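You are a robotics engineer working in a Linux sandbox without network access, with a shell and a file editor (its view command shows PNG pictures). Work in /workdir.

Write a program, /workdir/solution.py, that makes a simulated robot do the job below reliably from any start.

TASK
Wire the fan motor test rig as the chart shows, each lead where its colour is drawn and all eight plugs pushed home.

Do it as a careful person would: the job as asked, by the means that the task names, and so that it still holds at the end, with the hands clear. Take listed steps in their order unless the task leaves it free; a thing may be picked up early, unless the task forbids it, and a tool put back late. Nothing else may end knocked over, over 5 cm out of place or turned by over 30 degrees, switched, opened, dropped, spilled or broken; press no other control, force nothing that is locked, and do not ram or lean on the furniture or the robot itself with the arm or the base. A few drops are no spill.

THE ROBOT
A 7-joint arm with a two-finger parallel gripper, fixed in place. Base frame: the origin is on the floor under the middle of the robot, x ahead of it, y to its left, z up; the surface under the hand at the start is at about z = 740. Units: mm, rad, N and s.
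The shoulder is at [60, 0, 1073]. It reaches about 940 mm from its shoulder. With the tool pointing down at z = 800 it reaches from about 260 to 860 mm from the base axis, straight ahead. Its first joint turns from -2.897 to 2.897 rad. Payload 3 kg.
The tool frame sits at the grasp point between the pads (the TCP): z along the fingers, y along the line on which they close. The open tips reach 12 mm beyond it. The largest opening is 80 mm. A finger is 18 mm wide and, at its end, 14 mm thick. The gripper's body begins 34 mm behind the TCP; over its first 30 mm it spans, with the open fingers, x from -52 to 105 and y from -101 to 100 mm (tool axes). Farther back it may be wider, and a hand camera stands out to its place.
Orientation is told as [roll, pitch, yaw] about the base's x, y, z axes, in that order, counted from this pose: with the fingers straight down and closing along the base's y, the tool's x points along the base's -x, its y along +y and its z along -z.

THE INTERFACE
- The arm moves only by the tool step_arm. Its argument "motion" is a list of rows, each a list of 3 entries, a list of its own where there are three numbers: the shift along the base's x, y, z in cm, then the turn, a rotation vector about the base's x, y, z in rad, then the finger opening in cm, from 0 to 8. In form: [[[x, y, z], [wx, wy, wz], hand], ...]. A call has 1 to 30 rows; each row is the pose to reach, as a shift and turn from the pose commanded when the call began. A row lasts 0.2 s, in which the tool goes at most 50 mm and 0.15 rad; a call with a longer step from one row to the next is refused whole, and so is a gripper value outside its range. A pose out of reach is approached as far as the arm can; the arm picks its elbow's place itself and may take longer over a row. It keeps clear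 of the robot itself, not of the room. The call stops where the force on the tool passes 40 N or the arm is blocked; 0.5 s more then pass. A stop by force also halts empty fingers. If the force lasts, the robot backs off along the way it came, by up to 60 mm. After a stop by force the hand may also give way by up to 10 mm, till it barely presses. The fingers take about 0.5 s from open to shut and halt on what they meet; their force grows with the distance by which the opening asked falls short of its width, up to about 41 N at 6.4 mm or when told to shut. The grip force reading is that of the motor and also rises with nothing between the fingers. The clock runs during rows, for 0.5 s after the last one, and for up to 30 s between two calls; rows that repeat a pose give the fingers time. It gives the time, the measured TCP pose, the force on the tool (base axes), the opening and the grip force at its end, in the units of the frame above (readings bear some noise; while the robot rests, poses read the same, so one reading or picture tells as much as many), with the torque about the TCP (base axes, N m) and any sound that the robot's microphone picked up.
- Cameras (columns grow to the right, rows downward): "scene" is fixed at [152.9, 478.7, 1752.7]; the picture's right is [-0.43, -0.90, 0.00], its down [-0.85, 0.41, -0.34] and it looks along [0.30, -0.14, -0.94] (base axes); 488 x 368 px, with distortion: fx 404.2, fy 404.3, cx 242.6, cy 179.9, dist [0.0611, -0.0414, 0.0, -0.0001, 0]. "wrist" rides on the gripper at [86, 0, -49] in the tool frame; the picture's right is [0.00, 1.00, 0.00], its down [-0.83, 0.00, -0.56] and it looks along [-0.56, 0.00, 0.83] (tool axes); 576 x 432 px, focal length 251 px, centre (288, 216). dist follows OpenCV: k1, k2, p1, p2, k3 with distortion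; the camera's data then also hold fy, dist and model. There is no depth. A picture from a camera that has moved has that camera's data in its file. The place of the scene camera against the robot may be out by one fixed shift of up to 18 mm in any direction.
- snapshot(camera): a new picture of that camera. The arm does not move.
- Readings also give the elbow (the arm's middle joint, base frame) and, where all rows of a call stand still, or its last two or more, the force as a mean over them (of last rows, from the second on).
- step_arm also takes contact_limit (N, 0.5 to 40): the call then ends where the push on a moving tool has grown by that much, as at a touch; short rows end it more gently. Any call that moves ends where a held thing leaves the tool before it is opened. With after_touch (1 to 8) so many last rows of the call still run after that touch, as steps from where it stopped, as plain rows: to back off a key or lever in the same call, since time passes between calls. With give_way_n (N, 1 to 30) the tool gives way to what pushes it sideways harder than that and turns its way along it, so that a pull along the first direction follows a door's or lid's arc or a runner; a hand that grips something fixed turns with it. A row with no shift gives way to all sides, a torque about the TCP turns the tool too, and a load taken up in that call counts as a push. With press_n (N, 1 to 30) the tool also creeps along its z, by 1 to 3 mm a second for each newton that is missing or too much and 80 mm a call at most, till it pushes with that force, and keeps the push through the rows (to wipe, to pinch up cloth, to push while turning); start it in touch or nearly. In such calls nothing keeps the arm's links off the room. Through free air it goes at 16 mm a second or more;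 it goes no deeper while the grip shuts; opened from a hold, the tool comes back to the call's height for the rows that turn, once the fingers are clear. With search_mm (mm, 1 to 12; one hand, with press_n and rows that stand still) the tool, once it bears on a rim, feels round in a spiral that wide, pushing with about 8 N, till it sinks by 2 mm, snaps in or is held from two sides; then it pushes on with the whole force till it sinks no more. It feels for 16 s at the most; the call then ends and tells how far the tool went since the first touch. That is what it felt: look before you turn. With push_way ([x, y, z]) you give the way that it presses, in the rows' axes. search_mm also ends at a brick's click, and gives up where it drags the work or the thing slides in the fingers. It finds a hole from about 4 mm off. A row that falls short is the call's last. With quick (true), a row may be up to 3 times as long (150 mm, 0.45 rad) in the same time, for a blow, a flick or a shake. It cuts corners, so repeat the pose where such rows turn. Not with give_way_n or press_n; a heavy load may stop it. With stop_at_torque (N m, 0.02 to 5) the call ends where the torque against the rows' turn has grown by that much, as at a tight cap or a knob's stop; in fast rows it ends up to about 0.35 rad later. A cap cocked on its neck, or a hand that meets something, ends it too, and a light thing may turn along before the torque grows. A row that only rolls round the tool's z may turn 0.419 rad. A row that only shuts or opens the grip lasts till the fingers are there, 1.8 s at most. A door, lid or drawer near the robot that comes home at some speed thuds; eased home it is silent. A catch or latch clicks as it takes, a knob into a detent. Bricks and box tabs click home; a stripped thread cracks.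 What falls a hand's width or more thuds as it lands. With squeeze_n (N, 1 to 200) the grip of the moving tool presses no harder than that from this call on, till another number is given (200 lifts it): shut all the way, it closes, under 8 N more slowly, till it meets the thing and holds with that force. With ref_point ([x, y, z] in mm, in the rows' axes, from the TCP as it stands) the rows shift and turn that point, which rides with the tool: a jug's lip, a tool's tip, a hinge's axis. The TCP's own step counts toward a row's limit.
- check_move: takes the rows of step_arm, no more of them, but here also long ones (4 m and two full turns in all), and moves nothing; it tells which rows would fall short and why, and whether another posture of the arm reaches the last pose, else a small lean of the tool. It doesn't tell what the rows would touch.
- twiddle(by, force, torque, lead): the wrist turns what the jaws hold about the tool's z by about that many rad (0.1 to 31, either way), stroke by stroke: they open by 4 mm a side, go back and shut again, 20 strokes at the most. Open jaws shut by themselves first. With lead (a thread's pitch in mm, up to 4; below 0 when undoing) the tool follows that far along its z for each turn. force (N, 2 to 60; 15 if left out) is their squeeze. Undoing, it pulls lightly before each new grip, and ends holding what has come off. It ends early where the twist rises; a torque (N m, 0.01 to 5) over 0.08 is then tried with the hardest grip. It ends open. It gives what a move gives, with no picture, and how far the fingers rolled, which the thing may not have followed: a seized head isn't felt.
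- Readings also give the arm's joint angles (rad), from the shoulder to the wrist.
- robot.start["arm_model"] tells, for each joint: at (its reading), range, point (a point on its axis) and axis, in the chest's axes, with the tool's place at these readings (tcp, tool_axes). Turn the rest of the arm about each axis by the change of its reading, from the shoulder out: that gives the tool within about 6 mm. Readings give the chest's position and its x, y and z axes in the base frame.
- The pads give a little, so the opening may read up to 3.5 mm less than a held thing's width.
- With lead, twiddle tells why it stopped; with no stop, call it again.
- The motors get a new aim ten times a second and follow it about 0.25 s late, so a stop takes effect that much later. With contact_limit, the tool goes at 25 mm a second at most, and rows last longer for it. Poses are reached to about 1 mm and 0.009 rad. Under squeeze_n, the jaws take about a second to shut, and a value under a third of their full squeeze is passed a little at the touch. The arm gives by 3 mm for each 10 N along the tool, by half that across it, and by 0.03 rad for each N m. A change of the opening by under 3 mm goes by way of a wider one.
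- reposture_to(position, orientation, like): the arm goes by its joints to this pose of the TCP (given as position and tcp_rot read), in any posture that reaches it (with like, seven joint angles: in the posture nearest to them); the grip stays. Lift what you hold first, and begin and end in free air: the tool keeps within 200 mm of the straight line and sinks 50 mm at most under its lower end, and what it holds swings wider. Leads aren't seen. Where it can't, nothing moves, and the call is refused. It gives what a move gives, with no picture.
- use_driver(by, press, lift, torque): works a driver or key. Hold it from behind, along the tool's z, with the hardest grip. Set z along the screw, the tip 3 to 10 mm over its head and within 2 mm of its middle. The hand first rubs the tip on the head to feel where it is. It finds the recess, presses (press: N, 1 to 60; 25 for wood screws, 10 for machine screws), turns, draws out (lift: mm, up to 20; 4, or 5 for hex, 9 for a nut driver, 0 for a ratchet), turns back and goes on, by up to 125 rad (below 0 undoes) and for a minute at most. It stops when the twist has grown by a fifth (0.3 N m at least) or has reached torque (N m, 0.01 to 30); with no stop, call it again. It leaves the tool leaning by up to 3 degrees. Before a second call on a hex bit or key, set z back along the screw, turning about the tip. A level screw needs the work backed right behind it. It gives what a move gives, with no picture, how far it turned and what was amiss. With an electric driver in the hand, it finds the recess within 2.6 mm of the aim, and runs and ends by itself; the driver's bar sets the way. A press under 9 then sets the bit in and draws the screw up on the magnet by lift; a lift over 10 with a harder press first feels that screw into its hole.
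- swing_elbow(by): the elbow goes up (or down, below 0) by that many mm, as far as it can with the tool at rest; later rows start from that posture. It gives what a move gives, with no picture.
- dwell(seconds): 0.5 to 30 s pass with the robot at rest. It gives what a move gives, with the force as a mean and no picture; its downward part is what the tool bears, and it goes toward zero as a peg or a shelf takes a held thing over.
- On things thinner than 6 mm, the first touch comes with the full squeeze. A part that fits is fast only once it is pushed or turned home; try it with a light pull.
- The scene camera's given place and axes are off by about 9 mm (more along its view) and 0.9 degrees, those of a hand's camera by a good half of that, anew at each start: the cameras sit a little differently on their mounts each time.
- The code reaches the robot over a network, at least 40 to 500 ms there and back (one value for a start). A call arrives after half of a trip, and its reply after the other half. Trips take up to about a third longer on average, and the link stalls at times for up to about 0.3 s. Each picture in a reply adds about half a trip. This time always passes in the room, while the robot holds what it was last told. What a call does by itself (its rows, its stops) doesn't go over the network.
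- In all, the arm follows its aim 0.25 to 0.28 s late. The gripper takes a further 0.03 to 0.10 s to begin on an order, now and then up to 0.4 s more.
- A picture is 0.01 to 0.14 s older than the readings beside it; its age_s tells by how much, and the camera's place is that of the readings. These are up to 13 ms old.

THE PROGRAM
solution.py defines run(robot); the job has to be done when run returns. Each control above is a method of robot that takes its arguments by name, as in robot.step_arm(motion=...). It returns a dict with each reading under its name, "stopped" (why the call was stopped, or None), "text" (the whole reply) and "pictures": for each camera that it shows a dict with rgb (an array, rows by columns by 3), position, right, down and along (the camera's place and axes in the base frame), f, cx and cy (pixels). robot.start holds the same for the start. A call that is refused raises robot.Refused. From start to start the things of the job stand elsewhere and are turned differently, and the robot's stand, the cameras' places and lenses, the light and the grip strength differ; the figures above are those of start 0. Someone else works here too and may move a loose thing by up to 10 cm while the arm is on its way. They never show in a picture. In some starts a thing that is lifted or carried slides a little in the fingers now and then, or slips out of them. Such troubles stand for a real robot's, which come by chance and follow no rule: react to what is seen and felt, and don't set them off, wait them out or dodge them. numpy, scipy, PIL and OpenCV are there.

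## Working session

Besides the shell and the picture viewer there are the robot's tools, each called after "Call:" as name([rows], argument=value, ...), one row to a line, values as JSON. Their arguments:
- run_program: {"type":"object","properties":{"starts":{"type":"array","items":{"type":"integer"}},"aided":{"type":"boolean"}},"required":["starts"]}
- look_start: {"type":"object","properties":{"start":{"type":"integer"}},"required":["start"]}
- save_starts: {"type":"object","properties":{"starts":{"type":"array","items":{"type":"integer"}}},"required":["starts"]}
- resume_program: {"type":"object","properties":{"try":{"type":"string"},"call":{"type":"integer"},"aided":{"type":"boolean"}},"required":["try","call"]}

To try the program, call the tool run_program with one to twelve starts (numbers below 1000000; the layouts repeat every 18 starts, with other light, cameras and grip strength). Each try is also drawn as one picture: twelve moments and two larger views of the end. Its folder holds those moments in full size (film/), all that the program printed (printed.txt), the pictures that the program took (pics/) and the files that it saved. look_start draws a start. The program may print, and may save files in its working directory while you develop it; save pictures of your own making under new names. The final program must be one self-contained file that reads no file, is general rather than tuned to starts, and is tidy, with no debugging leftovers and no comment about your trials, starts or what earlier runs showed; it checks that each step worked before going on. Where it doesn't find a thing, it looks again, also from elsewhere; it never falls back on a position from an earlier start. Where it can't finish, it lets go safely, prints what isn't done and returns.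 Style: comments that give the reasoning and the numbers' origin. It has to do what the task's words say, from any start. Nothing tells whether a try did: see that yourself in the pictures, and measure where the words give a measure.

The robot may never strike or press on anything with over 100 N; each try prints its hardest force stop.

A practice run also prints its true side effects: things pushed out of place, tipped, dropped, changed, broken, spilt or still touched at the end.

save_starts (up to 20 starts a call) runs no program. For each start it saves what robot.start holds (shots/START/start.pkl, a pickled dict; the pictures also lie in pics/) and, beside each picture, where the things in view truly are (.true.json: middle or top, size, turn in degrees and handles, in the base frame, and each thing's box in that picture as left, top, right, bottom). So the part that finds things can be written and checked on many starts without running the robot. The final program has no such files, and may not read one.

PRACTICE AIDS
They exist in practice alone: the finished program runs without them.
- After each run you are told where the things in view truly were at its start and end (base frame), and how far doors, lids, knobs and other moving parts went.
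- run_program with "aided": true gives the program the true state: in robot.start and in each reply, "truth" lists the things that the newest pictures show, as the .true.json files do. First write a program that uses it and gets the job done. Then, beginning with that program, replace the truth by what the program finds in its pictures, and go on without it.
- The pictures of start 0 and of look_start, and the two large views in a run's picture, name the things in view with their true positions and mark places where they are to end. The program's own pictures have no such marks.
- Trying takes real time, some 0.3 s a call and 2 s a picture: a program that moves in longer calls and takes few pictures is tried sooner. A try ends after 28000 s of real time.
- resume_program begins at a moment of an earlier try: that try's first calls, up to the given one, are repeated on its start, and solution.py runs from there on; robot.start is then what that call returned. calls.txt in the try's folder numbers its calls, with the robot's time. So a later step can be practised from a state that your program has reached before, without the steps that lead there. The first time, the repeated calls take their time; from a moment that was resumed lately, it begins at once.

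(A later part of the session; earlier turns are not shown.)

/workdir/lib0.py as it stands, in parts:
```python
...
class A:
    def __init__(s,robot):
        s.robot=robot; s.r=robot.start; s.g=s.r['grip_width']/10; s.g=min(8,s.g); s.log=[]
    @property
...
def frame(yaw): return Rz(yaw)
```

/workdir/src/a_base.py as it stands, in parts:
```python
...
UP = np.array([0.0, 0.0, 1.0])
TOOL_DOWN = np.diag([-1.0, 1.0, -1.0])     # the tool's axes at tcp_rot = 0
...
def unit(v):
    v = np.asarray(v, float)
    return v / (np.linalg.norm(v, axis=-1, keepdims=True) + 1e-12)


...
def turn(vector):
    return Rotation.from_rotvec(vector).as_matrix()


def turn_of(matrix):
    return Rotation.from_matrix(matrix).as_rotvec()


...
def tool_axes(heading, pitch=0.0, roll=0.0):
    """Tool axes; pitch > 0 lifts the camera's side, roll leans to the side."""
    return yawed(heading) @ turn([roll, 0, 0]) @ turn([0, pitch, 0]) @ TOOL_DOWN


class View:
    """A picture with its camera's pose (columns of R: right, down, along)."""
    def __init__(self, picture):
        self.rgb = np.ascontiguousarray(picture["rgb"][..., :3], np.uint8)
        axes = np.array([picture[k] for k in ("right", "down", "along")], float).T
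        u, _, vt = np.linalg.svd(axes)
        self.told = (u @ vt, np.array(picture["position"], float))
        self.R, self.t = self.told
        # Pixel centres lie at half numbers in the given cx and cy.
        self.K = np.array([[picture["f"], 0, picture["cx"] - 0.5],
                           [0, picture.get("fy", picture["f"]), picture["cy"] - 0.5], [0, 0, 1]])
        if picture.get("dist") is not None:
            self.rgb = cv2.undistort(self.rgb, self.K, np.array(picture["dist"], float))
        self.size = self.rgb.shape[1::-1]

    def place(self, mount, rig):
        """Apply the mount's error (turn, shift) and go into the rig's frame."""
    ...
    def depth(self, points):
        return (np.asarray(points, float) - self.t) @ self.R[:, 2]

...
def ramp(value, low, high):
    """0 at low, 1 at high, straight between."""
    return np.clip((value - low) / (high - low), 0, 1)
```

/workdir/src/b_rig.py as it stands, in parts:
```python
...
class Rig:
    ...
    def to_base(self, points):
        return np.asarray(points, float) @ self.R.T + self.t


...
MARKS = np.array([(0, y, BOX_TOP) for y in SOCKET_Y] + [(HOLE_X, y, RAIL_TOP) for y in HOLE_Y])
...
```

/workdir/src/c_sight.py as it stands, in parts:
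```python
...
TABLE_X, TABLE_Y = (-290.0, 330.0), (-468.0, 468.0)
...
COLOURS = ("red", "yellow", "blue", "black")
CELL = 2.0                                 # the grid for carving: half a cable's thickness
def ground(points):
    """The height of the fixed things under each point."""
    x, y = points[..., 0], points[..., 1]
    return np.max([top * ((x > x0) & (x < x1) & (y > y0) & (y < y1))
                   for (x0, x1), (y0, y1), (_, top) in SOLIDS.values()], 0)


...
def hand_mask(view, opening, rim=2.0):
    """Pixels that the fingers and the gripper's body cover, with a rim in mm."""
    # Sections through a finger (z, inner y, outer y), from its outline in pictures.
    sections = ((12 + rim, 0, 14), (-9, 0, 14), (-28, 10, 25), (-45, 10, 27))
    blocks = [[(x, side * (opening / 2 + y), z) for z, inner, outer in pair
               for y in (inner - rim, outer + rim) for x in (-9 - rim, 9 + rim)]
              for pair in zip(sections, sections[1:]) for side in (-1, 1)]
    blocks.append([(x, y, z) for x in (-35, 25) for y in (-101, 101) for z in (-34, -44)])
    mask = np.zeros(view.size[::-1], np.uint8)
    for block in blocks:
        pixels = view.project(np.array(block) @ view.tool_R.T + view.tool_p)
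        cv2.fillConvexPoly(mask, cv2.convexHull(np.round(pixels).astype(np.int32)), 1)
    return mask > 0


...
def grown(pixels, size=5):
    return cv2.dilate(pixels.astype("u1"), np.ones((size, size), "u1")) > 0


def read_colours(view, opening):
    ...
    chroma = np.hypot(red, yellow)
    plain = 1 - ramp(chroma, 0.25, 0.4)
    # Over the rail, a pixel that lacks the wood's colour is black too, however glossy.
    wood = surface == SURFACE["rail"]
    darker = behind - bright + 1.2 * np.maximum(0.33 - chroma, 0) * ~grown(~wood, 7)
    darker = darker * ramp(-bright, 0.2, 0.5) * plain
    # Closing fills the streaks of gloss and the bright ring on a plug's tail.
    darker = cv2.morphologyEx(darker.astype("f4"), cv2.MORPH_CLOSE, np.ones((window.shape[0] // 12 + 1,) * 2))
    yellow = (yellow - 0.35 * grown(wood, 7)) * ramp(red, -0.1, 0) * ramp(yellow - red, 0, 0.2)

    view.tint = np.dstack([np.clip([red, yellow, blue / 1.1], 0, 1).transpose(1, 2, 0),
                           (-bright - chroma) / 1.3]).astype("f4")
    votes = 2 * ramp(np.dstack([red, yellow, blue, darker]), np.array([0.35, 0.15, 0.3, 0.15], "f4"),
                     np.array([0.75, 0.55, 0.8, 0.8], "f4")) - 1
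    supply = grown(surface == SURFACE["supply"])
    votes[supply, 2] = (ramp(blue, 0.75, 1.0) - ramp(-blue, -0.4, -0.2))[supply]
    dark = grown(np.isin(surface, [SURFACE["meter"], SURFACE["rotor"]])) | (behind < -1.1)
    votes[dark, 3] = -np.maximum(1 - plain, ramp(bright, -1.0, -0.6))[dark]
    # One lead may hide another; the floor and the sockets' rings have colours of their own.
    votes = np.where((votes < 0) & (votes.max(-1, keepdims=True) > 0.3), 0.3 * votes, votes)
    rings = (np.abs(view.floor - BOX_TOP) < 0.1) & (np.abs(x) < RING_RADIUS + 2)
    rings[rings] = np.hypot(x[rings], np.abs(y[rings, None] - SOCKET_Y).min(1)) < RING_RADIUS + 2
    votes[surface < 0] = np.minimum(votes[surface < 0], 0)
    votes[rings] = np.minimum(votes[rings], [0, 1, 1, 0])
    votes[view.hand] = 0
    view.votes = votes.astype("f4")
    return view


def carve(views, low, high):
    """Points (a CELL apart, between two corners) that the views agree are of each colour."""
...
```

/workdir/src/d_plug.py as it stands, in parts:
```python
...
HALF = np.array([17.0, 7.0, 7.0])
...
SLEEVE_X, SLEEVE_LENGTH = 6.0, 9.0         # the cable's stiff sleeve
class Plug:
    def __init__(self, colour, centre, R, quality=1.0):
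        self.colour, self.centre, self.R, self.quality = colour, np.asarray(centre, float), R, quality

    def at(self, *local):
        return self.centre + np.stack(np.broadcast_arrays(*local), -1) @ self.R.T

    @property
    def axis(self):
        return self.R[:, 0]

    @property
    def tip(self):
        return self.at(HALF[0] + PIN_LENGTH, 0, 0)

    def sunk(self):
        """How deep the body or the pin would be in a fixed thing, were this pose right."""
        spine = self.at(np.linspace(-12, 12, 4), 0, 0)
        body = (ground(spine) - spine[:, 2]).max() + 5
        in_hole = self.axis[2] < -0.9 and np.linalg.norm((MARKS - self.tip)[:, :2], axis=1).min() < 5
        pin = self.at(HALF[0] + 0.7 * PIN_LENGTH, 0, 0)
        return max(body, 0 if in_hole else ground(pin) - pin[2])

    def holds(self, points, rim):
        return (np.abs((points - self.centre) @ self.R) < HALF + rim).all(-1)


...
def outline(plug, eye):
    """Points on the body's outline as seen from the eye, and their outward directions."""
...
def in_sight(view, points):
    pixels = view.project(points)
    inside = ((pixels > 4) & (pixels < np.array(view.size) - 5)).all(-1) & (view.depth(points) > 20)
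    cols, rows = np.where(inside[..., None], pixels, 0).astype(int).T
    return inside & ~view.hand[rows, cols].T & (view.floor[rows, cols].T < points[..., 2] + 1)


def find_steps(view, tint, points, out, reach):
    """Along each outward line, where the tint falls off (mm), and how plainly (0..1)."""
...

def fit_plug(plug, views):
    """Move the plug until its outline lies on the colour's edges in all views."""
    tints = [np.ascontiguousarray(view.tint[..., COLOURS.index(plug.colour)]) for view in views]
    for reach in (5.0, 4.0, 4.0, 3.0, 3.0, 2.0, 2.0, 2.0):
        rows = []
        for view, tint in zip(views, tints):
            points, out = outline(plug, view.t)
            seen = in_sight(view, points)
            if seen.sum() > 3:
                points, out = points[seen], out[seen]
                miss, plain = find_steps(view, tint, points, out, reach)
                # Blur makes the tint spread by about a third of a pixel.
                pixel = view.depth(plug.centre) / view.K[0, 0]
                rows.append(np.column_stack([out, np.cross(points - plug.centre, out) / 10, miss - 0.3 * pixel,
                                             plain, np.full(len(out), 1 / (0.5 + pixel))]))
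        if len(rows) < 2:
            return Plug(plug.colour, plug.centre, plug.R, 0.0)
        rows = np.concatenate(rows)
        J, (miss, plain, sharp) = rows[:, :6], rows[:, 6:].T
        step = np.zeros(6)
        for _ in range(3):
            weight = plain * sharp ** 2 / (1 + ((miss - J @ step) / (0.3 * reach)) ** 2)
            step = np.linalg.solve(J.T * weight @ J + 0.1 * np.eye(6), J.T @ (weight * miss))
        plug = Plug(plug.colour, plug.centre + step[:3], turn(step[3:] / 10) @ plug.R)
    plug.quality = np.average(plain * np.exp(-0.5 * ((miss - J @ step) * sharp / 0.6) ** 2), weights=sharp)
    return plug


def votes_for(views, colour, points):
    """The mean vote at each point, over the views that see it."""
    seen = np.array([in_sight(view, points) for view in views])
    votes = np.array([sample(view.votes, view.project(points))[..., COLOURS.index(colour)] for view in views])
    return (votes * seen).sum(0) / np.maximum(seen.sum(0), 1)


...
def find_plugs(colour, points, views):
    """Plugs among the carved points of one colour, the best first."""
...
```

View /workdir/v/m.png

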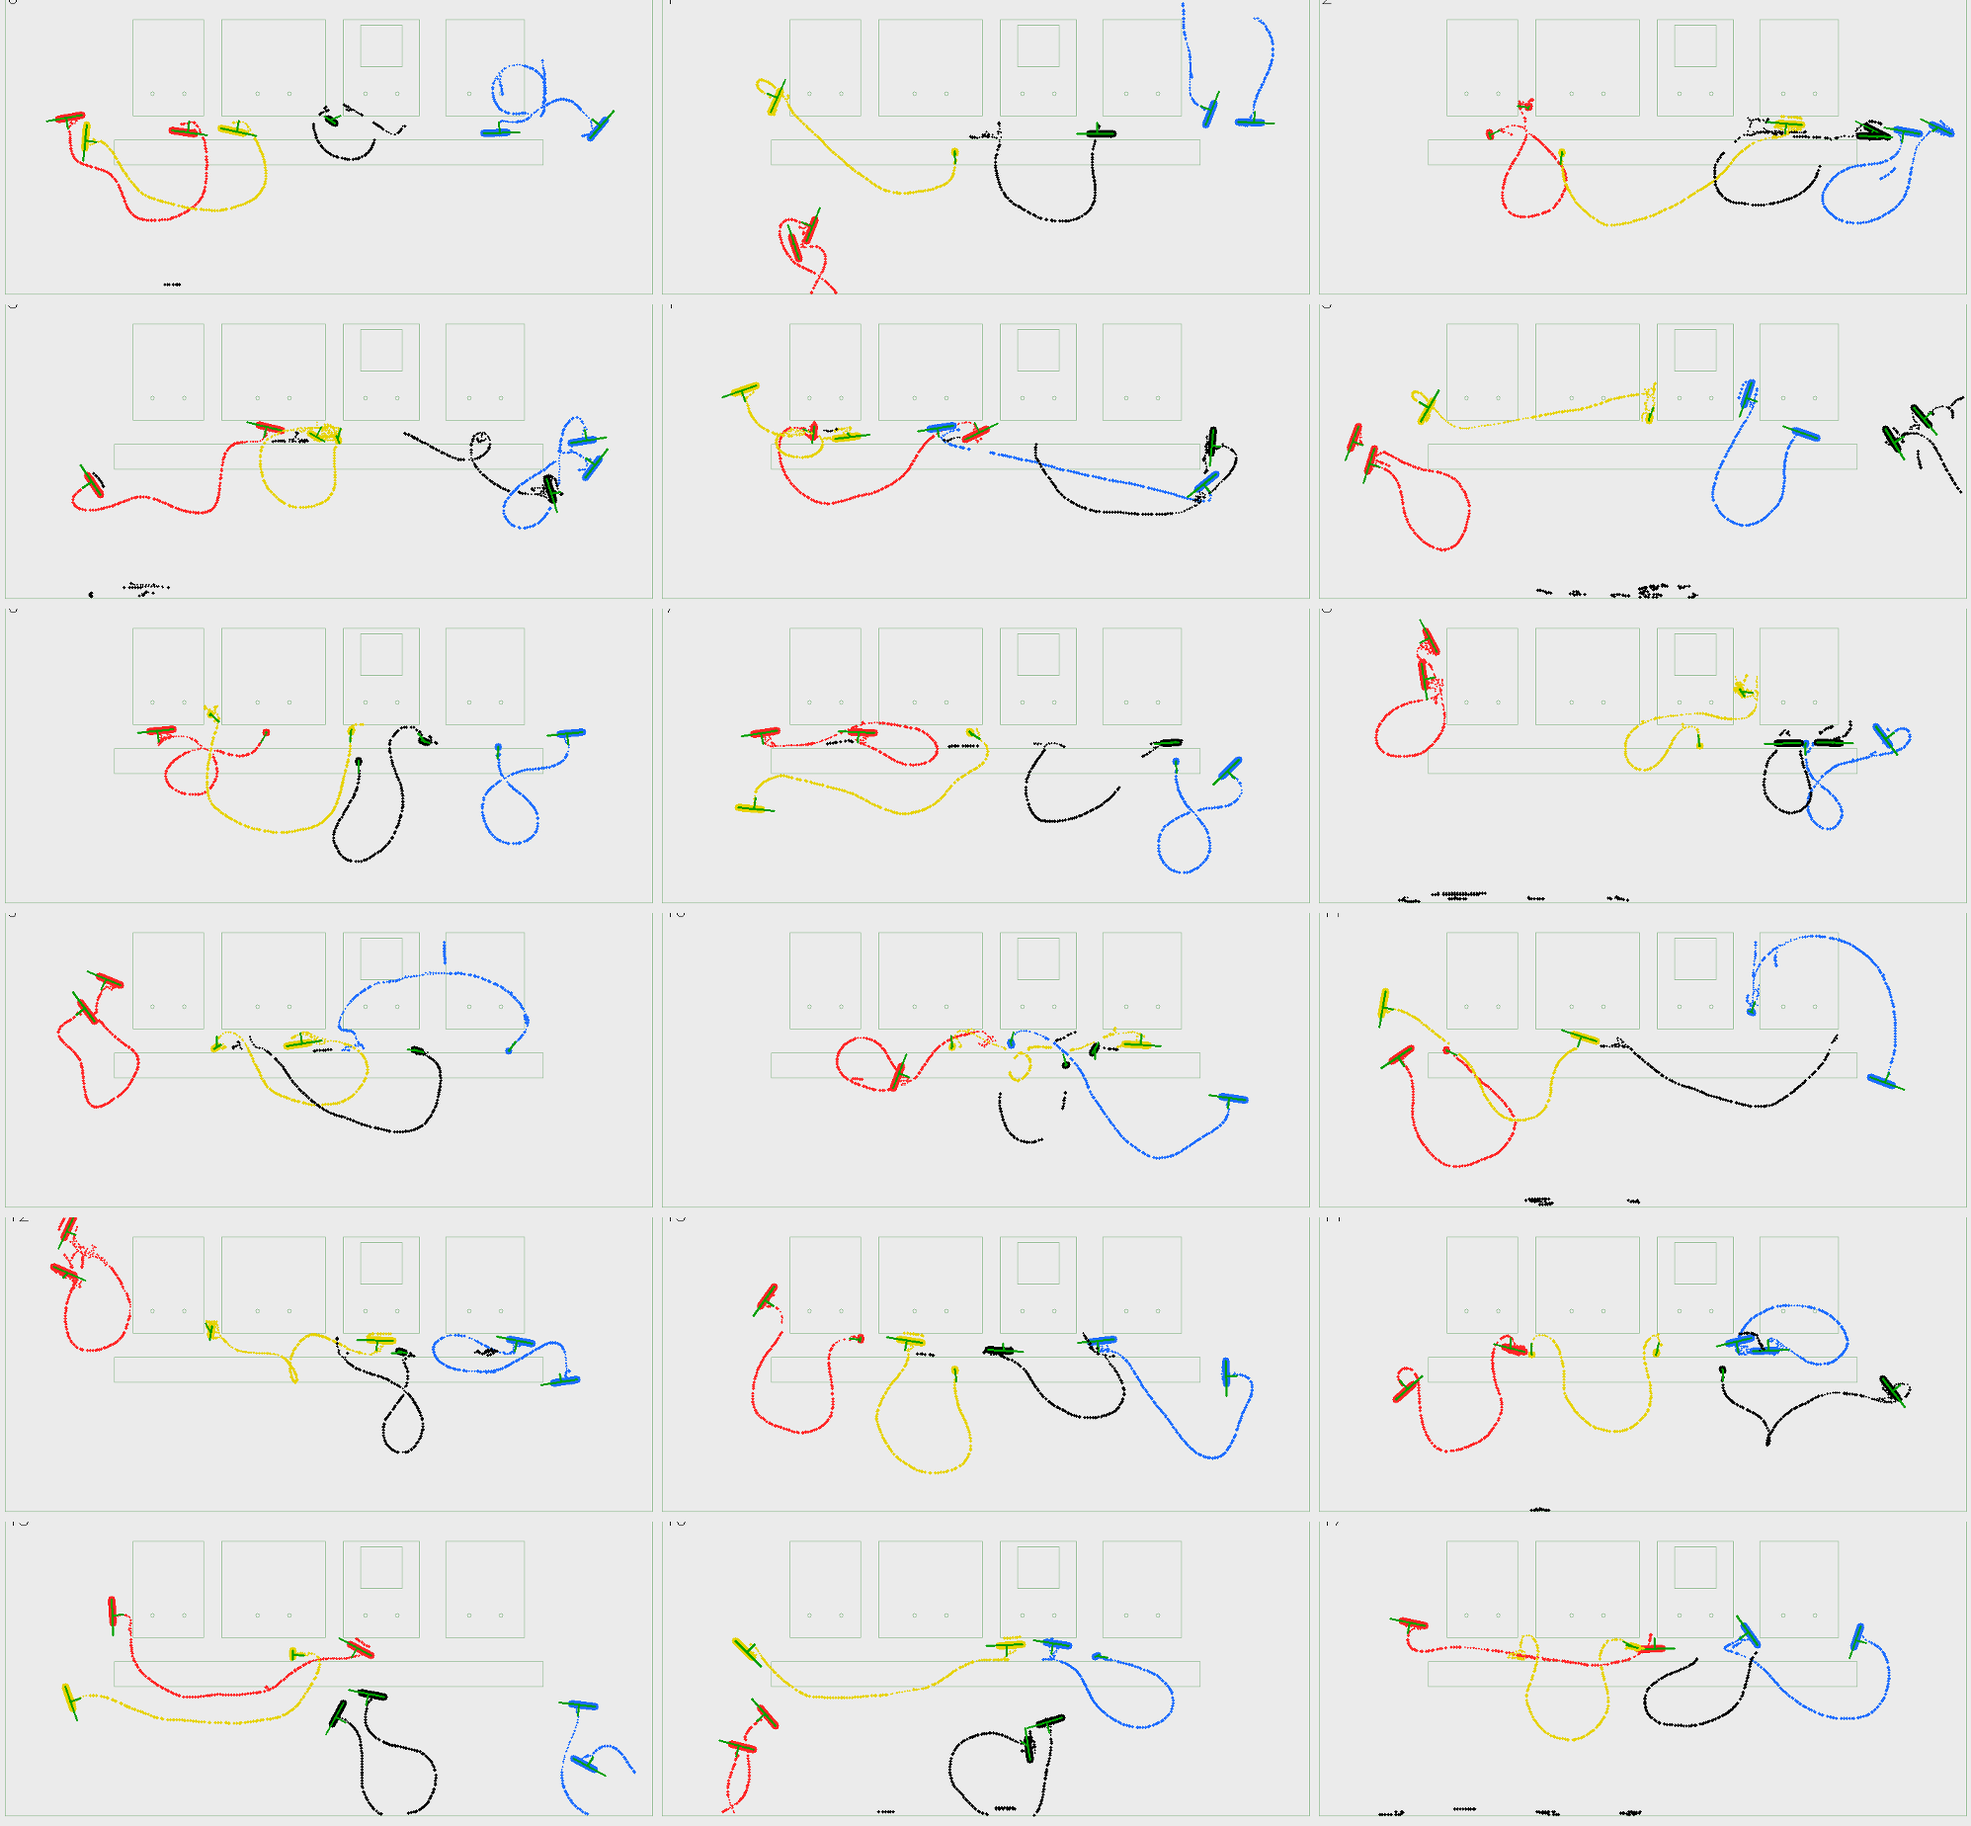

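```bash
cd /workdir && python - <<'EOF'
s=open('src/c_sight.py').read()
s=s.replace('''    yellow = (yellow - 0.35 * grown(wood, 7)) * ramp(red, -0.1, 0) * ramp(yellow - red, 0, 0.2)
''','''    yellow = yellow * ramp(red, -0.1, 0) * ramp(yellow - red, -0.1, 0.2)
''').replace("np.dstack([red, yellow, blue, darker])","np.dstack([red, yellow - 0.35 * grown(wood, 7), blue, darker])")
s=s.replace('''    votes[surface < 0] = np.minimum(votes[surface < 0], 0)
''','''    beyond = grown(surface < 0, 9)
    votes[beyond] = np.minimum(votes[beyond], 0)
''')
open('src/c_sight.py','w').write(s)

s=open('src/d_plug.py').read()
old=s[s.index('def fit_plug'):s.index('def votes_for')]
new='''def fit_plug(plug, views, belief=np.zeros((6, 6))):
    """Move the plug until its outline lies on the colour's edges in all views.

    belief is the inverse covariance of the first pose (shift, then 10 times the turn)."""
    tints = [np.ascontiguousarray(view.tint[..., COLOURS.index(plug.colour)]) for view in views]
    first = plug
    for reach in (5.0, 4.0, 4.0, 3.0, 3.0, 2.0, 2.0, 2.0):
        rows = []
        for view, tint in zip(views, tints):
            points, out = outline(plug, view.t)
            seen = in_sight(view, points)
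            if seen.sum() > 3:
                points, out = points[seen], out[seen]
                miss, plain = find_steps(view, tint, points, out, reach)
                # Blur makes the tint spread by about a third of a pixel.
                pixel = view.depth(plug.centre) / view.K[0, 0]
                rows.append(np.column_stack([out, np.cross(points - plug.centre, out) / 10, miss - 0.3 * pixel,
                                             plain, np.full(len(out), 1 / (0.5 + pixel))]))
        if len(rows) < (1 if belief.any() else 2):
            return Plug(plug.colour, plug.centre, plug.R, 0.0)
        rows = np.concatenate(rows)
        J, (miss, plain, sharp) = rows[:, :6], rows[:, 6:].T
        back, step = np.r_[first.centre - plug.centre, 10 * turn_of(first.R @ plug.R.T)], np.zeros(6)
        for _ in range(3):
            weight = 4 * plain * sharp ** 2 / (1 + ((miss - J @ step) / (0.3 * reach)) ** 2)
            step = np.linalg.solve(J.T * weight @ J + belief + 0.3 * np.eye(6),
                                   J.T @ (weight * miss) + belief @ back)
        plug = Plug(plug.colour, plug.centre + step[:3], turn(step[3:] / 10) @ plug.R)
    plug.quality = np.average(plain * np.exp(-0.5 * ((miss - J @ step) * sharp / 0.6) ** 2), weights=sharp)
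    return plug


'''
s=s.replace(old,new)
s=s.replace('''        self.colour, self.centre, self.R, self.quality = colour, np.asarray(centre, float), R, quality
''','''        self.colour, self.centre, self.R = colour, np.asarray(centre, float), R
        self.quality = quality             # the share of its outline that the pictures bear out
        self.sure = 0.0                    # how clearly they tell the pin's end from the tail
''')
s=s.replace('''    def sunk(self):''','''    @property
    def sleeve(self):
        return self.at(SLEEVE_X, HALF[1] + SLEEVE_LENGTH, 0)

    def in_hole(self):
        """Whether the pin is in a socket or in a hole of the rail."""
        off = MARKS - self.tip
        return self.axis[2] < -0.9 and ((np.hypot(off[:, 0], off[:, 1]) < 5) & (off[:, 2] > 5)).any()

    def sunk(self):''')
s=s.replace('''        in_hole = self.axis[2] < -0.9 and np.linalg.norm((MARKS - self.tip)[:, :2], axis=1).min() < 5
''','').replace("0 if in_hole else","0 if self.in_hole() else")
open('src/d_plug.py','w').write(s)
EOF
cat > src/f_arm.py <<'EOF'
# From the arm's model: the shoulder, the wrist's distance behind the TCP, the sixth
# joint's distance from the tool's axis, and how far that joint gets from the shoulder.
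SHOULDER = np.array([60.0, 0.0, 1073.0])
WRIST_BACK, WRIST_ASIDE, REACH = 207.0, 88.0, 719.0
# The last joint's range is centred this far to the left of the way the arm points.
MID_HEADING, HEADING_RANGE = np.pi / 4, 2.86


class Arm:
    """Moves the tool and takes pictures; all poses are in the rig's frame."""

    def __init__(self, robot):
        self.robot, self.reply = robot, robot.start
        self.opening, self.mount = 80.0, np.zeros(6)
        self.use(Rig(0, 0, 0, 0))

    def use(self, rig):
        self.rig, self.bias = rig, np.zeros(3)
        self.shoulder = (SHOULDER - rig.t) @ rig.R
        self.p, self.R = self.measured()

    def measured(self):
        R = Rotation.from_euler("xyz", self.reply["tcp_rot"]).as_matrix() @ TOOL_DOWN
        return (np.array(self.reply["position"]) - self.rig.t) @ self.rig.R + self.bias, self.rig.R.T @ R

    def angles(self, p, R):
        """Heading and tilt vector of poses; the heading is the one that the wrist can take."""
        lean = np.cross(-UP, R[..., 2])
        tilt = unit(lean) * np.arctan2(np.linalg.norm(lean, axis=-1), -R[..., 2, 2])[..., None]
        side = Rotation.from_rotvec(-tilt).apply(np.array(R[..., 1]))
        out = p - self.shoulder
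        middle = np.arctan2(out[..., 1], out[..., 0]) + MID_HEADING
        off = (np.arctan2(-side[..., 0], side[..., 1]) - middle + np.pi) % (2 * np.pi) - np.pi
        return middle + off, tilt, off

    def strain(self, p, R):
        """0 for poses that are well within reach, over 1 for those beyond it."""
        to_wrist = p - WRIST_BACK * R[..., 2] - self.shoulder
        along = (to_wrist * R[..., 2]).sum(-1)
        across = np.sqrt(np.maximum((to_wrist ** 2).sum(-1) - along ** 2, 0))
        stretch = (np.hypot(along, across - WRIST_ASIDE) - REACH + 45) / 40
        twist = (np.abs(self.angles(p, R)[2]) - HEADING_RANGE + 0.7) / 0.55
        return np.maximum(np.maximum(stretch, twist), 0)

    def steps(self, poses, length, angle, start=None):
        """Poses along straight lines through the given ones, at most so far apart."""
        out, (p0, R0) = [], start or (self.p, self.R)
        for p1, R1 in poses:
            (h0, t0, _), (h1, t1, _) = self.angles(p0, R0), self.angles(p1, R1)
            swing = np.hypot(h1 - h0, 1.1 * np.linalg.norm(t1 - t0)) * (1 + 0.15 * np.linalg.norm(t1 - t0))
            count = max(1, int(np.ceil(max(np.linalg.norm(p1 - p0) / length, swing / angle))))
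            out += [(p0 + s * (p1 - p0), turn(t0 + s * (t1 - t0)) @ tool_axes(h0 + s * (h1 - h0)))
                    for s in np.arange(1, count + 1) / count]
            p0, R0 = p1, R1
        return out

    def rows(self, poses):
        return [[(self.rig.R @ (p - self.p) / 10).tolist(), (self.rig.R @ turn_of(R @ self.R.T)).tolist(),
                 self.opening / 10] for p, R in poses]

    def can(self, poses):
        """Whether the arm, from where it is, gets through all these poses."""
        return "would fall short" not in self.robot.check_move(motion=self.rows(self.steps(poses, 400, 0.9)[:30]))

    def go(self, *poses, step=45.0, rest=0, **options):
        """Move through the poses, by step mm a row at most. False if the move ended early."""
        todo = self.steps(poses or [(self.p, self.R)], step, 0.14)
        todo += todo[-1:] * rest
        while todo:
            # 20 rows turn by less than half a turn, so that their vectors are unambiguous.
            count = 20 if np.linalg.norm(turn_of(todo[:20][-1][1] @ self.R.T)) > 1.0 else 30
            part, todo = todo[:count], todo[count:]
            self.reply = self.robot.step_arm(motion=self.rows(part), **options)
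            p, R = self.measured()
            if (self.reply["stopped"] or np.linalg.norm(p - part[-1][0]) > 9
                    or np.linalg.norm(turn_of(R @ part[-1][1].T)) > 0.07):
                self.p, self.R = p, R
                return False
            self.p, self.R = part[-1]
        return True

    def shift(self, by, **options):
        return self.go((self.p + by, self.R), **options)

    def grip(self, opening):
        """Set the fingers' opening and give the width that they come to."""
        self.opening = opening
        self.go(rest=3)
        return self.width

    @property
    def width(self):
        return self.reply["grip_width"]

    def press(self, force, search=None):
        """Push straight down with this force, feeling round for a hole if asked."""
        options = {"search_mm": search} if search else {}
        self.reply = self.robot.step_arm(motion=self.rows([(self.p, self.R)] * 10), press_n=force,
                                         push_way=[0, 0, -1], **options)
        self.p, self.R = self.measured()

    def picture(self):
        """A placed view from the hand; it also corrects where the tool is taken to be."""
        view = View(self.robot.snapshot(camera="wrist")["pictures"]["wrist"]).place(self.mount, self.rig)
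        self.bias = self.bias + view.tool_p - self.measured()[0]
        self.p, self.R = view.tool_p, view.tool_R
        return view

    def unwind(self, p):
        """Come to p, pointing down, with the elbow up and the wrist in mid range."""
        target = self.rig.to_base(p)
        bearing = float(np.arctan2(target[1] - SHOULDER[1], target[0] - SHOULDER[0]))
        try:
            self.reply = self.robot.reposture_to(position=target.tolist(), orientation=[0.0, 0.0, bearing],
                                                 like=[bearing, 0.2, 0.0, 2.2, 0.0, 0.75, 0.8])
        except self.robot.Refused:
            return False
        self.p, self.R = self.measured()
        return True
EOF
cat > src/g_room.py <<'EOF'
def lattice(*axes):
    return np.stack(np.meshgrid(*axes, indexing="ij"), -1).reshape(-1, len(axes))


def finger_points(opening):
    """Points on both fingers, in the tool's frame."""
    xs = np.linspace(-9, 9, 5)
    one = np.vstack([lattice(xs, np.linspace(0, 14, 4), [12, 5, -2, -9]), lattice(xs[::2], [10, 20], [-19]),
                     lattice(xs[::2], [12, 25], [-28])]) + [0, opening / 2, 0]
    return np.vstack([one, one * [1, -1, 1]])


def body_points():
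    """Points on the gripper's body, its camera and the wrist, in the tool's frame.

    The spans are the task's; the corners were found by touching the table at a slant."""
    ys, ring = np.linspace(-101, 101, 21), np.linspace(0, 2 * np.pi, 24, endpoint=False)
    section = [(x, -34) for x in np.linspace(-32, 32, 7)]
    section += [(-43, -40), (-53, -46), (-53, -65), (-53, -90), (32, -50), (32, -70), (32, -90)]
    camera = [(70, -48), (80, -42), (93, -46), (100, -52), (105, -59), (98, -72), (70, -75), (50, -90)]
    return np.array([(x, y, z) for x, z in section for y in ys]
                    + [(x, y, z) for x, z in camera for y in (-15, -5, 5, 15)]
                    + [(60 * np.cos(a), 60 * np.sin(a), z) for a in ring for z in (-110, -140, -180, -230, -290)])


BODY = body_points()
PLUG_POINTS = np.vstack([lattice(np.linspace(-17, 17, 18), np.linspace(-7, 7, 8), [-7, 7]),
                         lattice(np.linspace(-17, 17, 18), [-7, 7], np.linspace(-7, 7, 8)),
                         lattice([-17, 17], np.linspace(-7, 7, 8), np.linspace(-7, 7, 8)),
                         lattice(np.linspace(17, 35, 10), [-1, 1], [-1, 1]),
                         lattice([SLEEVE_X - 2, SLEEVE_X + 2], np.linspace(7, 16, 6), [-2, 2])])


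def posed(points, p, R):
    """Points of the tool's frame, at one pose or at many."""
    return points @ np.swapaxes(R, -1, -2) + p[..., None, :]


class Relief:
    """A map of how high things stand. The hand comes down and goes up straight, so it
    is free wherever all its points are above this map."""

    LOW, SIZE = np.array([-440.0, -600.0]), (420, 620)

    def __init__(self, points=np.zeros((0, 3)), floor=None):
        self.map = np.zeros(self.SIZE, "f4") if floor is None else floor.map.copy()
        np.maximum.at(self.map, self.cells(points), points[:, 2])
        self.wide = cv2.dilate(self.map, np.ones((7, 7), "u1"))
        self.near = cv2.dilate(self.map, cv2.getStructuringElement(cv2.MORPH_CROSS, (3, 3)))

    def cells(self, points):
        index = np.clip(np.round((points[..., :2] - self.LOW) / CELL), 0, np.array(self.SIZE) - 1).astype(int)
        return index[..., 0], index[..., 1]

    def above(self, points, wide=False):
        """How far points are above it, allowing 2 mm to the sides, or 6 if wide."""
        return points[..., 2] - (self.wide if wide else self.near)[self.cells(points)]

    def brushed(self, points):
        """The share of the points that are in or under something."""
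        cells = self.cells(points)
        return (ramp(self.map[cells] - points[..., 2], -1.5, 1.5) * (self.map[cells] > 0)).mean(-1)

    def clearance(self, p, R, opening):
        """The room under the fingers and under the rest of the hand."""
        return (self.above(posed(finger_points(opening), p, R)).min(-1),
                self.above(posed(BODY, p, R), wide=True).min(-1))


def fixed_relief():
    """The rig, with a berth round what may not be touched: switch, motor, chart and wall."""
    points = lattice(*(low + CELL * np.arange(n) for low, n in zip(Relief.LOW, Relief.SIZE)), [0.0])
    x, y = points[:, 0], points[:, 1]
    points[:, 2] = np.max([ground(points),
                           85 * (np.hypot(x - 70, y - 233) < 22),
                           100 * (np.hypot(x - 69, y + 76) < 34), 125 * (np.hypot(x - 69, y + 76) < 14),
                           # The chart leans back from just behind the boxes, wherever it stands.
                           np.clip(2.5 * (x - 100), 0, 330) * (np.abs(y) < 340),
                           1000 * ((y < TABLE_Y[0] + 2) | (x > TABLE_X[1] - 5))], 0)
    return Relief(points)


FIXED = fixed_relief()


class Scene:
    """What has been seen of the leads."""

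    def __init__(self):
        self.clouds = {colour: np.zeros((0, 3)) for colour in COLOURS}
        self.loose, self.seated = [], {}

    def update(self, views, low, high):
        """Replace what is known between two corners with what these views show there."""
        def within(points, rim=0):
            return ((points[..., :2] >= np.add(low[:2], rim)) & (points[..., :2] < np.add(high[:2], -rim))).all(-1)

        for colour, points in carve(views, low, high).items():
            self.clouds[colour] = np.vstack([self.clouds[colour][~within(self.clouds[colour])], points])
            for plug in self.seated.values():
                points = points[~plug.holds(points, 8.0)]
            # A plug that the border cuts is better known from before.
            found = [plug for plug in find_plugs(colour, points, views) if within(plug.centre, 12)]
            found += [plug for plug in self.plugs(colour) if not within(plug.centre, 12)
                      and not any(np.linalg.norm(plug.centre - other.centre) < 15 for other in found)]
            left = 2 - sum(plug.colour == colour for plug in self.seated.values())
            self.loose = [plug for plug in self.loose if plug.colour != colour] + found[:left]

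    def plugs(self, colour):
        return [plug for plug in self.loose if plug.colour == colour]

    def firm(self, but=None):
        """The relief of the rig and of the plugs that have been made out well."""
        plugs = [plug for plug in [*self.loose, *self.seated.values()] if plug is not but and plug.quality > 0.45]
        return Relief(np.vstack([np.zeros((0, 3))] + [plug.at(*PLUG_POINTS.T) for plug in plugs]), FIXED)

    def soft(self, colours=COLOURS):
        """The relief of the cables, without the excess that carving leaves round plugs."""
        points = np.vstack([self.clouds[colour] for colour in colours])
        for plug in [*self.loose, *self.seated.values()]:
            if plug.quality > 0.45:
                points = points[~plug.holds(points, 3.0) & ~plug.holds(points - 7 * UP, 1.0)]
        return Relief(points)
EOF
cat runs/008_start15/printed.txt | tail -32 | cut -c1-220; cat runs/009_start32/printed.txt | cut -c1-700
```

```text
shut [-113.   376.9   15. ] [0.1, 0.2, -0.8] [0.0, 0.12, -0.08] 13.0 37.5 None [(array([-127.2,  367.2,    8. ]), 119.0, 90), (array([-53.7,  46.2,  25. ]), 6.0, 12)]
up [-113.1  377.8   53.3] [0.6, -0.3, -0.8] None 13.0 36.9 None [(array([-127.2,  368.6,   46. ]), 122.0, 90), (array([-53.7,  47.6,  25. ]), 6.0, 12)]
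placed [-218.8  279.6   14.1] [0.0, -0.4, 0.5] None 13.0 37.0 None [(array([-235.4,  274.6,    7. ]), 101.0, 90), (array([-49.4,  61.7,  14. ]), 6.0, 66)]
open [-218.8  279.6   14.1] [-0.1, 0.1, 0.4] [0.15, -0.15, 0.25] 30.2 0.1 None [(array([-236.1,  272.4,    7. ]), 97.0, 90), (array([-49.4,  61.7,  14. ]), 6.0, 65)]
left [-218.8  279.7   74.6] [0.4, -0.7, 0.7] None 30.2 0.0 None [(array([-237.5,  273.9,    7. ]), 98.0, 90), (array([-50.1,  62.4,  14. ]), 6.0, 66)]
down [-217.4  280.    17. ] [1.0, -0.4, 0.1] None 30.2 0.0 None [(array([-237.5,  273.9,    7. ]), 98.0, 90)]
shut [-217.2  280.2   17.4] [1.4, 0.2, 1.5] [0.15, 0.05, 1.37] 13.1 37.5 None [(array([-241.1,  276. ,    8. ]), 133.0, 92)]
up [-217.7  280.5   96.5] [-0.5, -1.0, -0.2] None 13.1 36.6 None [(array([-241.8,  276.7,   87. ]), 132.0, 92)]
turned [-108.4  272.3  135.6] [-0.2, -0.6, -0.2] None 13.1 36.4 None [(array([-98.9, 268.2, 111. ]), 2.0, 2), (array([-50.1,  62.4,  14. ]), 5.0, 65)]
over [-10.8 255.1 104.8] [0.3, 0.2, 0.3] None 13.1 36.8 None [(array([ -1.3, 251.2,  81. ]), 2.0, 2), (array([-49.4,  61.7,  14. ]), 6.0, 66)]
STOP stopped in row 4: the force on the tool changed by as much as was asked; the commanded pose now lies on the row's line, as far along as the tool got [ 0.6  0.9 -8.6]
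touch [-10.5 254.8 102.1] [0.1, -0.1, 0.6] None 13.1 37.0 None [(array([ -0.6, 250.5,  78. ]), 2.0, 2), (array([-49.4,  61.7,  14. ]), 6.0, 66)]
time: 43.5
position: [350.9, 676.2, 823.9]
tcp_rot: [-0.004, -0.81, 0.782]
force: [0.0, 0.2, 1.1]
mean force: [0.79, -0.17, 7.02]
torque: [-0.04, -0.05, 0.0]
grip_width: 13.1
finger_force: 36.5
joint angles: [1.778, 1.019, -0.827, 1.747, -0.869, -0.223, 1.649]
elbow: [59.0, 305.9, 1190.6]
joints allow a turn about the tool's z of: [4.189, -5.76]
the tool went since the first touch: [0.2, 1.2, -17.8]
chest position: [-0.1, 0.2, 1073.0]
chest axes: [[1.0, 0.0, 0.0], [0.0, 1.0, 0.0], [0.0, 0.0, 1.0]]
heard: snap
stopped in row 10: it sank and bears again, or is held from two sides; the commanded pose is now the measured one
search [ -9.8 255.7  83.9] [0.0, 0.2, 1.1] [0.79, -0.17, 7.02] 13.1 36.5 None [(array([  1.5, 251.2,  60. ]), 1.0, 0), (array([-49.4,  61.7,  14. ]), 6.0, 65)]
open [ -9.8 255.7  83.9] [0.7, 0.9, 0.1] [0.2, -0.02, 0.12] 24.1 0.1 None [(array([  1.5, 251.2,  60. ]), 1.0, 0), (array([-49.4,  61.7,  14. ]), 6.0, 65)]
back [-53.1 255.8 124.7] [0.1, -0.2, -0.7] None 24.1 0.0 None [(array([  1.5, 251.2,  60. ]), 1.0, 0), (array([-49.4,  61.7,  14. ]), 6.0, 65)]
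end [-151.2  199.8  199.8] [-0.3, -0.8, 0.6] None 80.0 0.0 None [(array([  1.5, 251.2,  60. ]), 1.0, 0), (array([-49.4,  61.7,  14. ]), 6.0, 65)]
over [-250, 0, 380] 0 [0.89, 0.237, -0.176, 1.773, 0.033, 1.314, -0.08]
0.3749498523129497 [604.91555255 492.42104631 740.           0.76794487]
chart [-220, -60, 340] 0 [0.827, 0.066, -0.202, 2.124, 0.106, 0.609, -0.215]
B [-250, -300, 250] -15 [0.538, 0.599, -0.377, 1.609, 0.18, 1.141, -0.393]
B [-240, -150, 250] 0 [0.771, 0.419, -0.314, 1.876, 0.087, 1.031, -0.347]
B [-240, 0, 250] 0 [0.93, 0.346, -0.218, 1.977, 0.077, 1.002, -0.093]
B [-240, 150, 250] 0 [1.119, 0.375, -0.155, 1.923, 0.106, 1.021, 0.141]
B [-240, 300, 250] 0 [1.246, 0.499, -0.058, 1.721, 0.112, 1.084, 0.368]
B [-190, 380, 250] 0 [1.321, 0.675, -0.054, 1.415, 0.035, 1.058, 0.497]
A [-45, 360, 240] 180 [1.14, 0.576, 0.136, 1.803, -0.55, 0.485, -2.213]
A [-45, 210, 240] 180 [0.906, 0.431, 0.133, 2.066, -0.494, 0.307, -2.442]
A [-45, 70, 240] 180 [0.581, 0.382, 0.23, 2.178, -0.398, 0.223, -2.758]
A [-45, -70, 240] 180 [0.234, 0.408, 0.36, 2.166, -0.234, 0.225, -3.15]
A [-45, -200, 240] 180 [-0.044, 0.508, 0.459, 2.032, -0.183, 0.304, -3.419]
A [-45, -320, 240] 180 [-0.374, 0.724, 0.677, 1.787, -0.436, 0.473, -3.445]
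c [-130, -330, 220] 100 [0.353, 0.515, -0.01, 1.916, -0.595, 0.571, -1.682]
c [-130, -100, 200] 90 [0.464, 0.421, 0.251, 2.002, -0.157, 0.742, -1.527]
c [-130, 100, 200] -70 [0.702, 0.483, 0.063, 1.888, -0.04, 0.77, 1.241]
{'stopped': None, 'text': 'would fall short: row 2, 3 (row 2: the arm is stretched; short by 533.0 mm and 0.0 rad; another posture of the arm reaches the last pose)', 'would fall short': 'row 2, 3 (row 2: the arm is stretched; short by 533.0 mm and 0.0 rad; another posture of the arm reaches the last pose)', 'pictures': {}}
{'stopped': None, 'text': 'every row is in reach', 'every row is in reach': '', 'pictures': {}}
{'stopped': None, 'text': 'time: 49.0\nposition: [389.9, 354.5, 1020.6]\ntcp_rot: [0.002, -0.004, 0.77]\nforce: [-0.4, 0.1, -0.6]\ntorque: [0.0, 0.0, 0.0]\ngrip_width: 79.8\nfinger_force: 0.1\njoint angles: [0.745, -0.129, 0.075, 2.358, 0.016, 0.909, 0.04]\nelbow: [85.2, 33.2, 1394.1]\nchest position: [-0.1, -0.1, 1072.9]\nchest axes: [[1.0, 0.0, 0.0], [0.0, 1.0, 0.0], [0.0, 0.0, 1.0]]', 'time': 49.0, 'position': [389.9, 354.5, 1020.6], 'tcp_rot': [0.002, -0.004, 0.77], 'force': [-0.4, 0.1, -0.6], 'torque': [0.0, 0.0, 0.0], 'grip_width': 79.8, 'finger_force': 0.1, 'joint angles': [0.745, -0.129, 0.075, 2.358, 0.016, 0.909, 0.04], 'elbow': [85.2, 33.2, 1394.1], 'chest position': [-0.1, -0.1, 
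```

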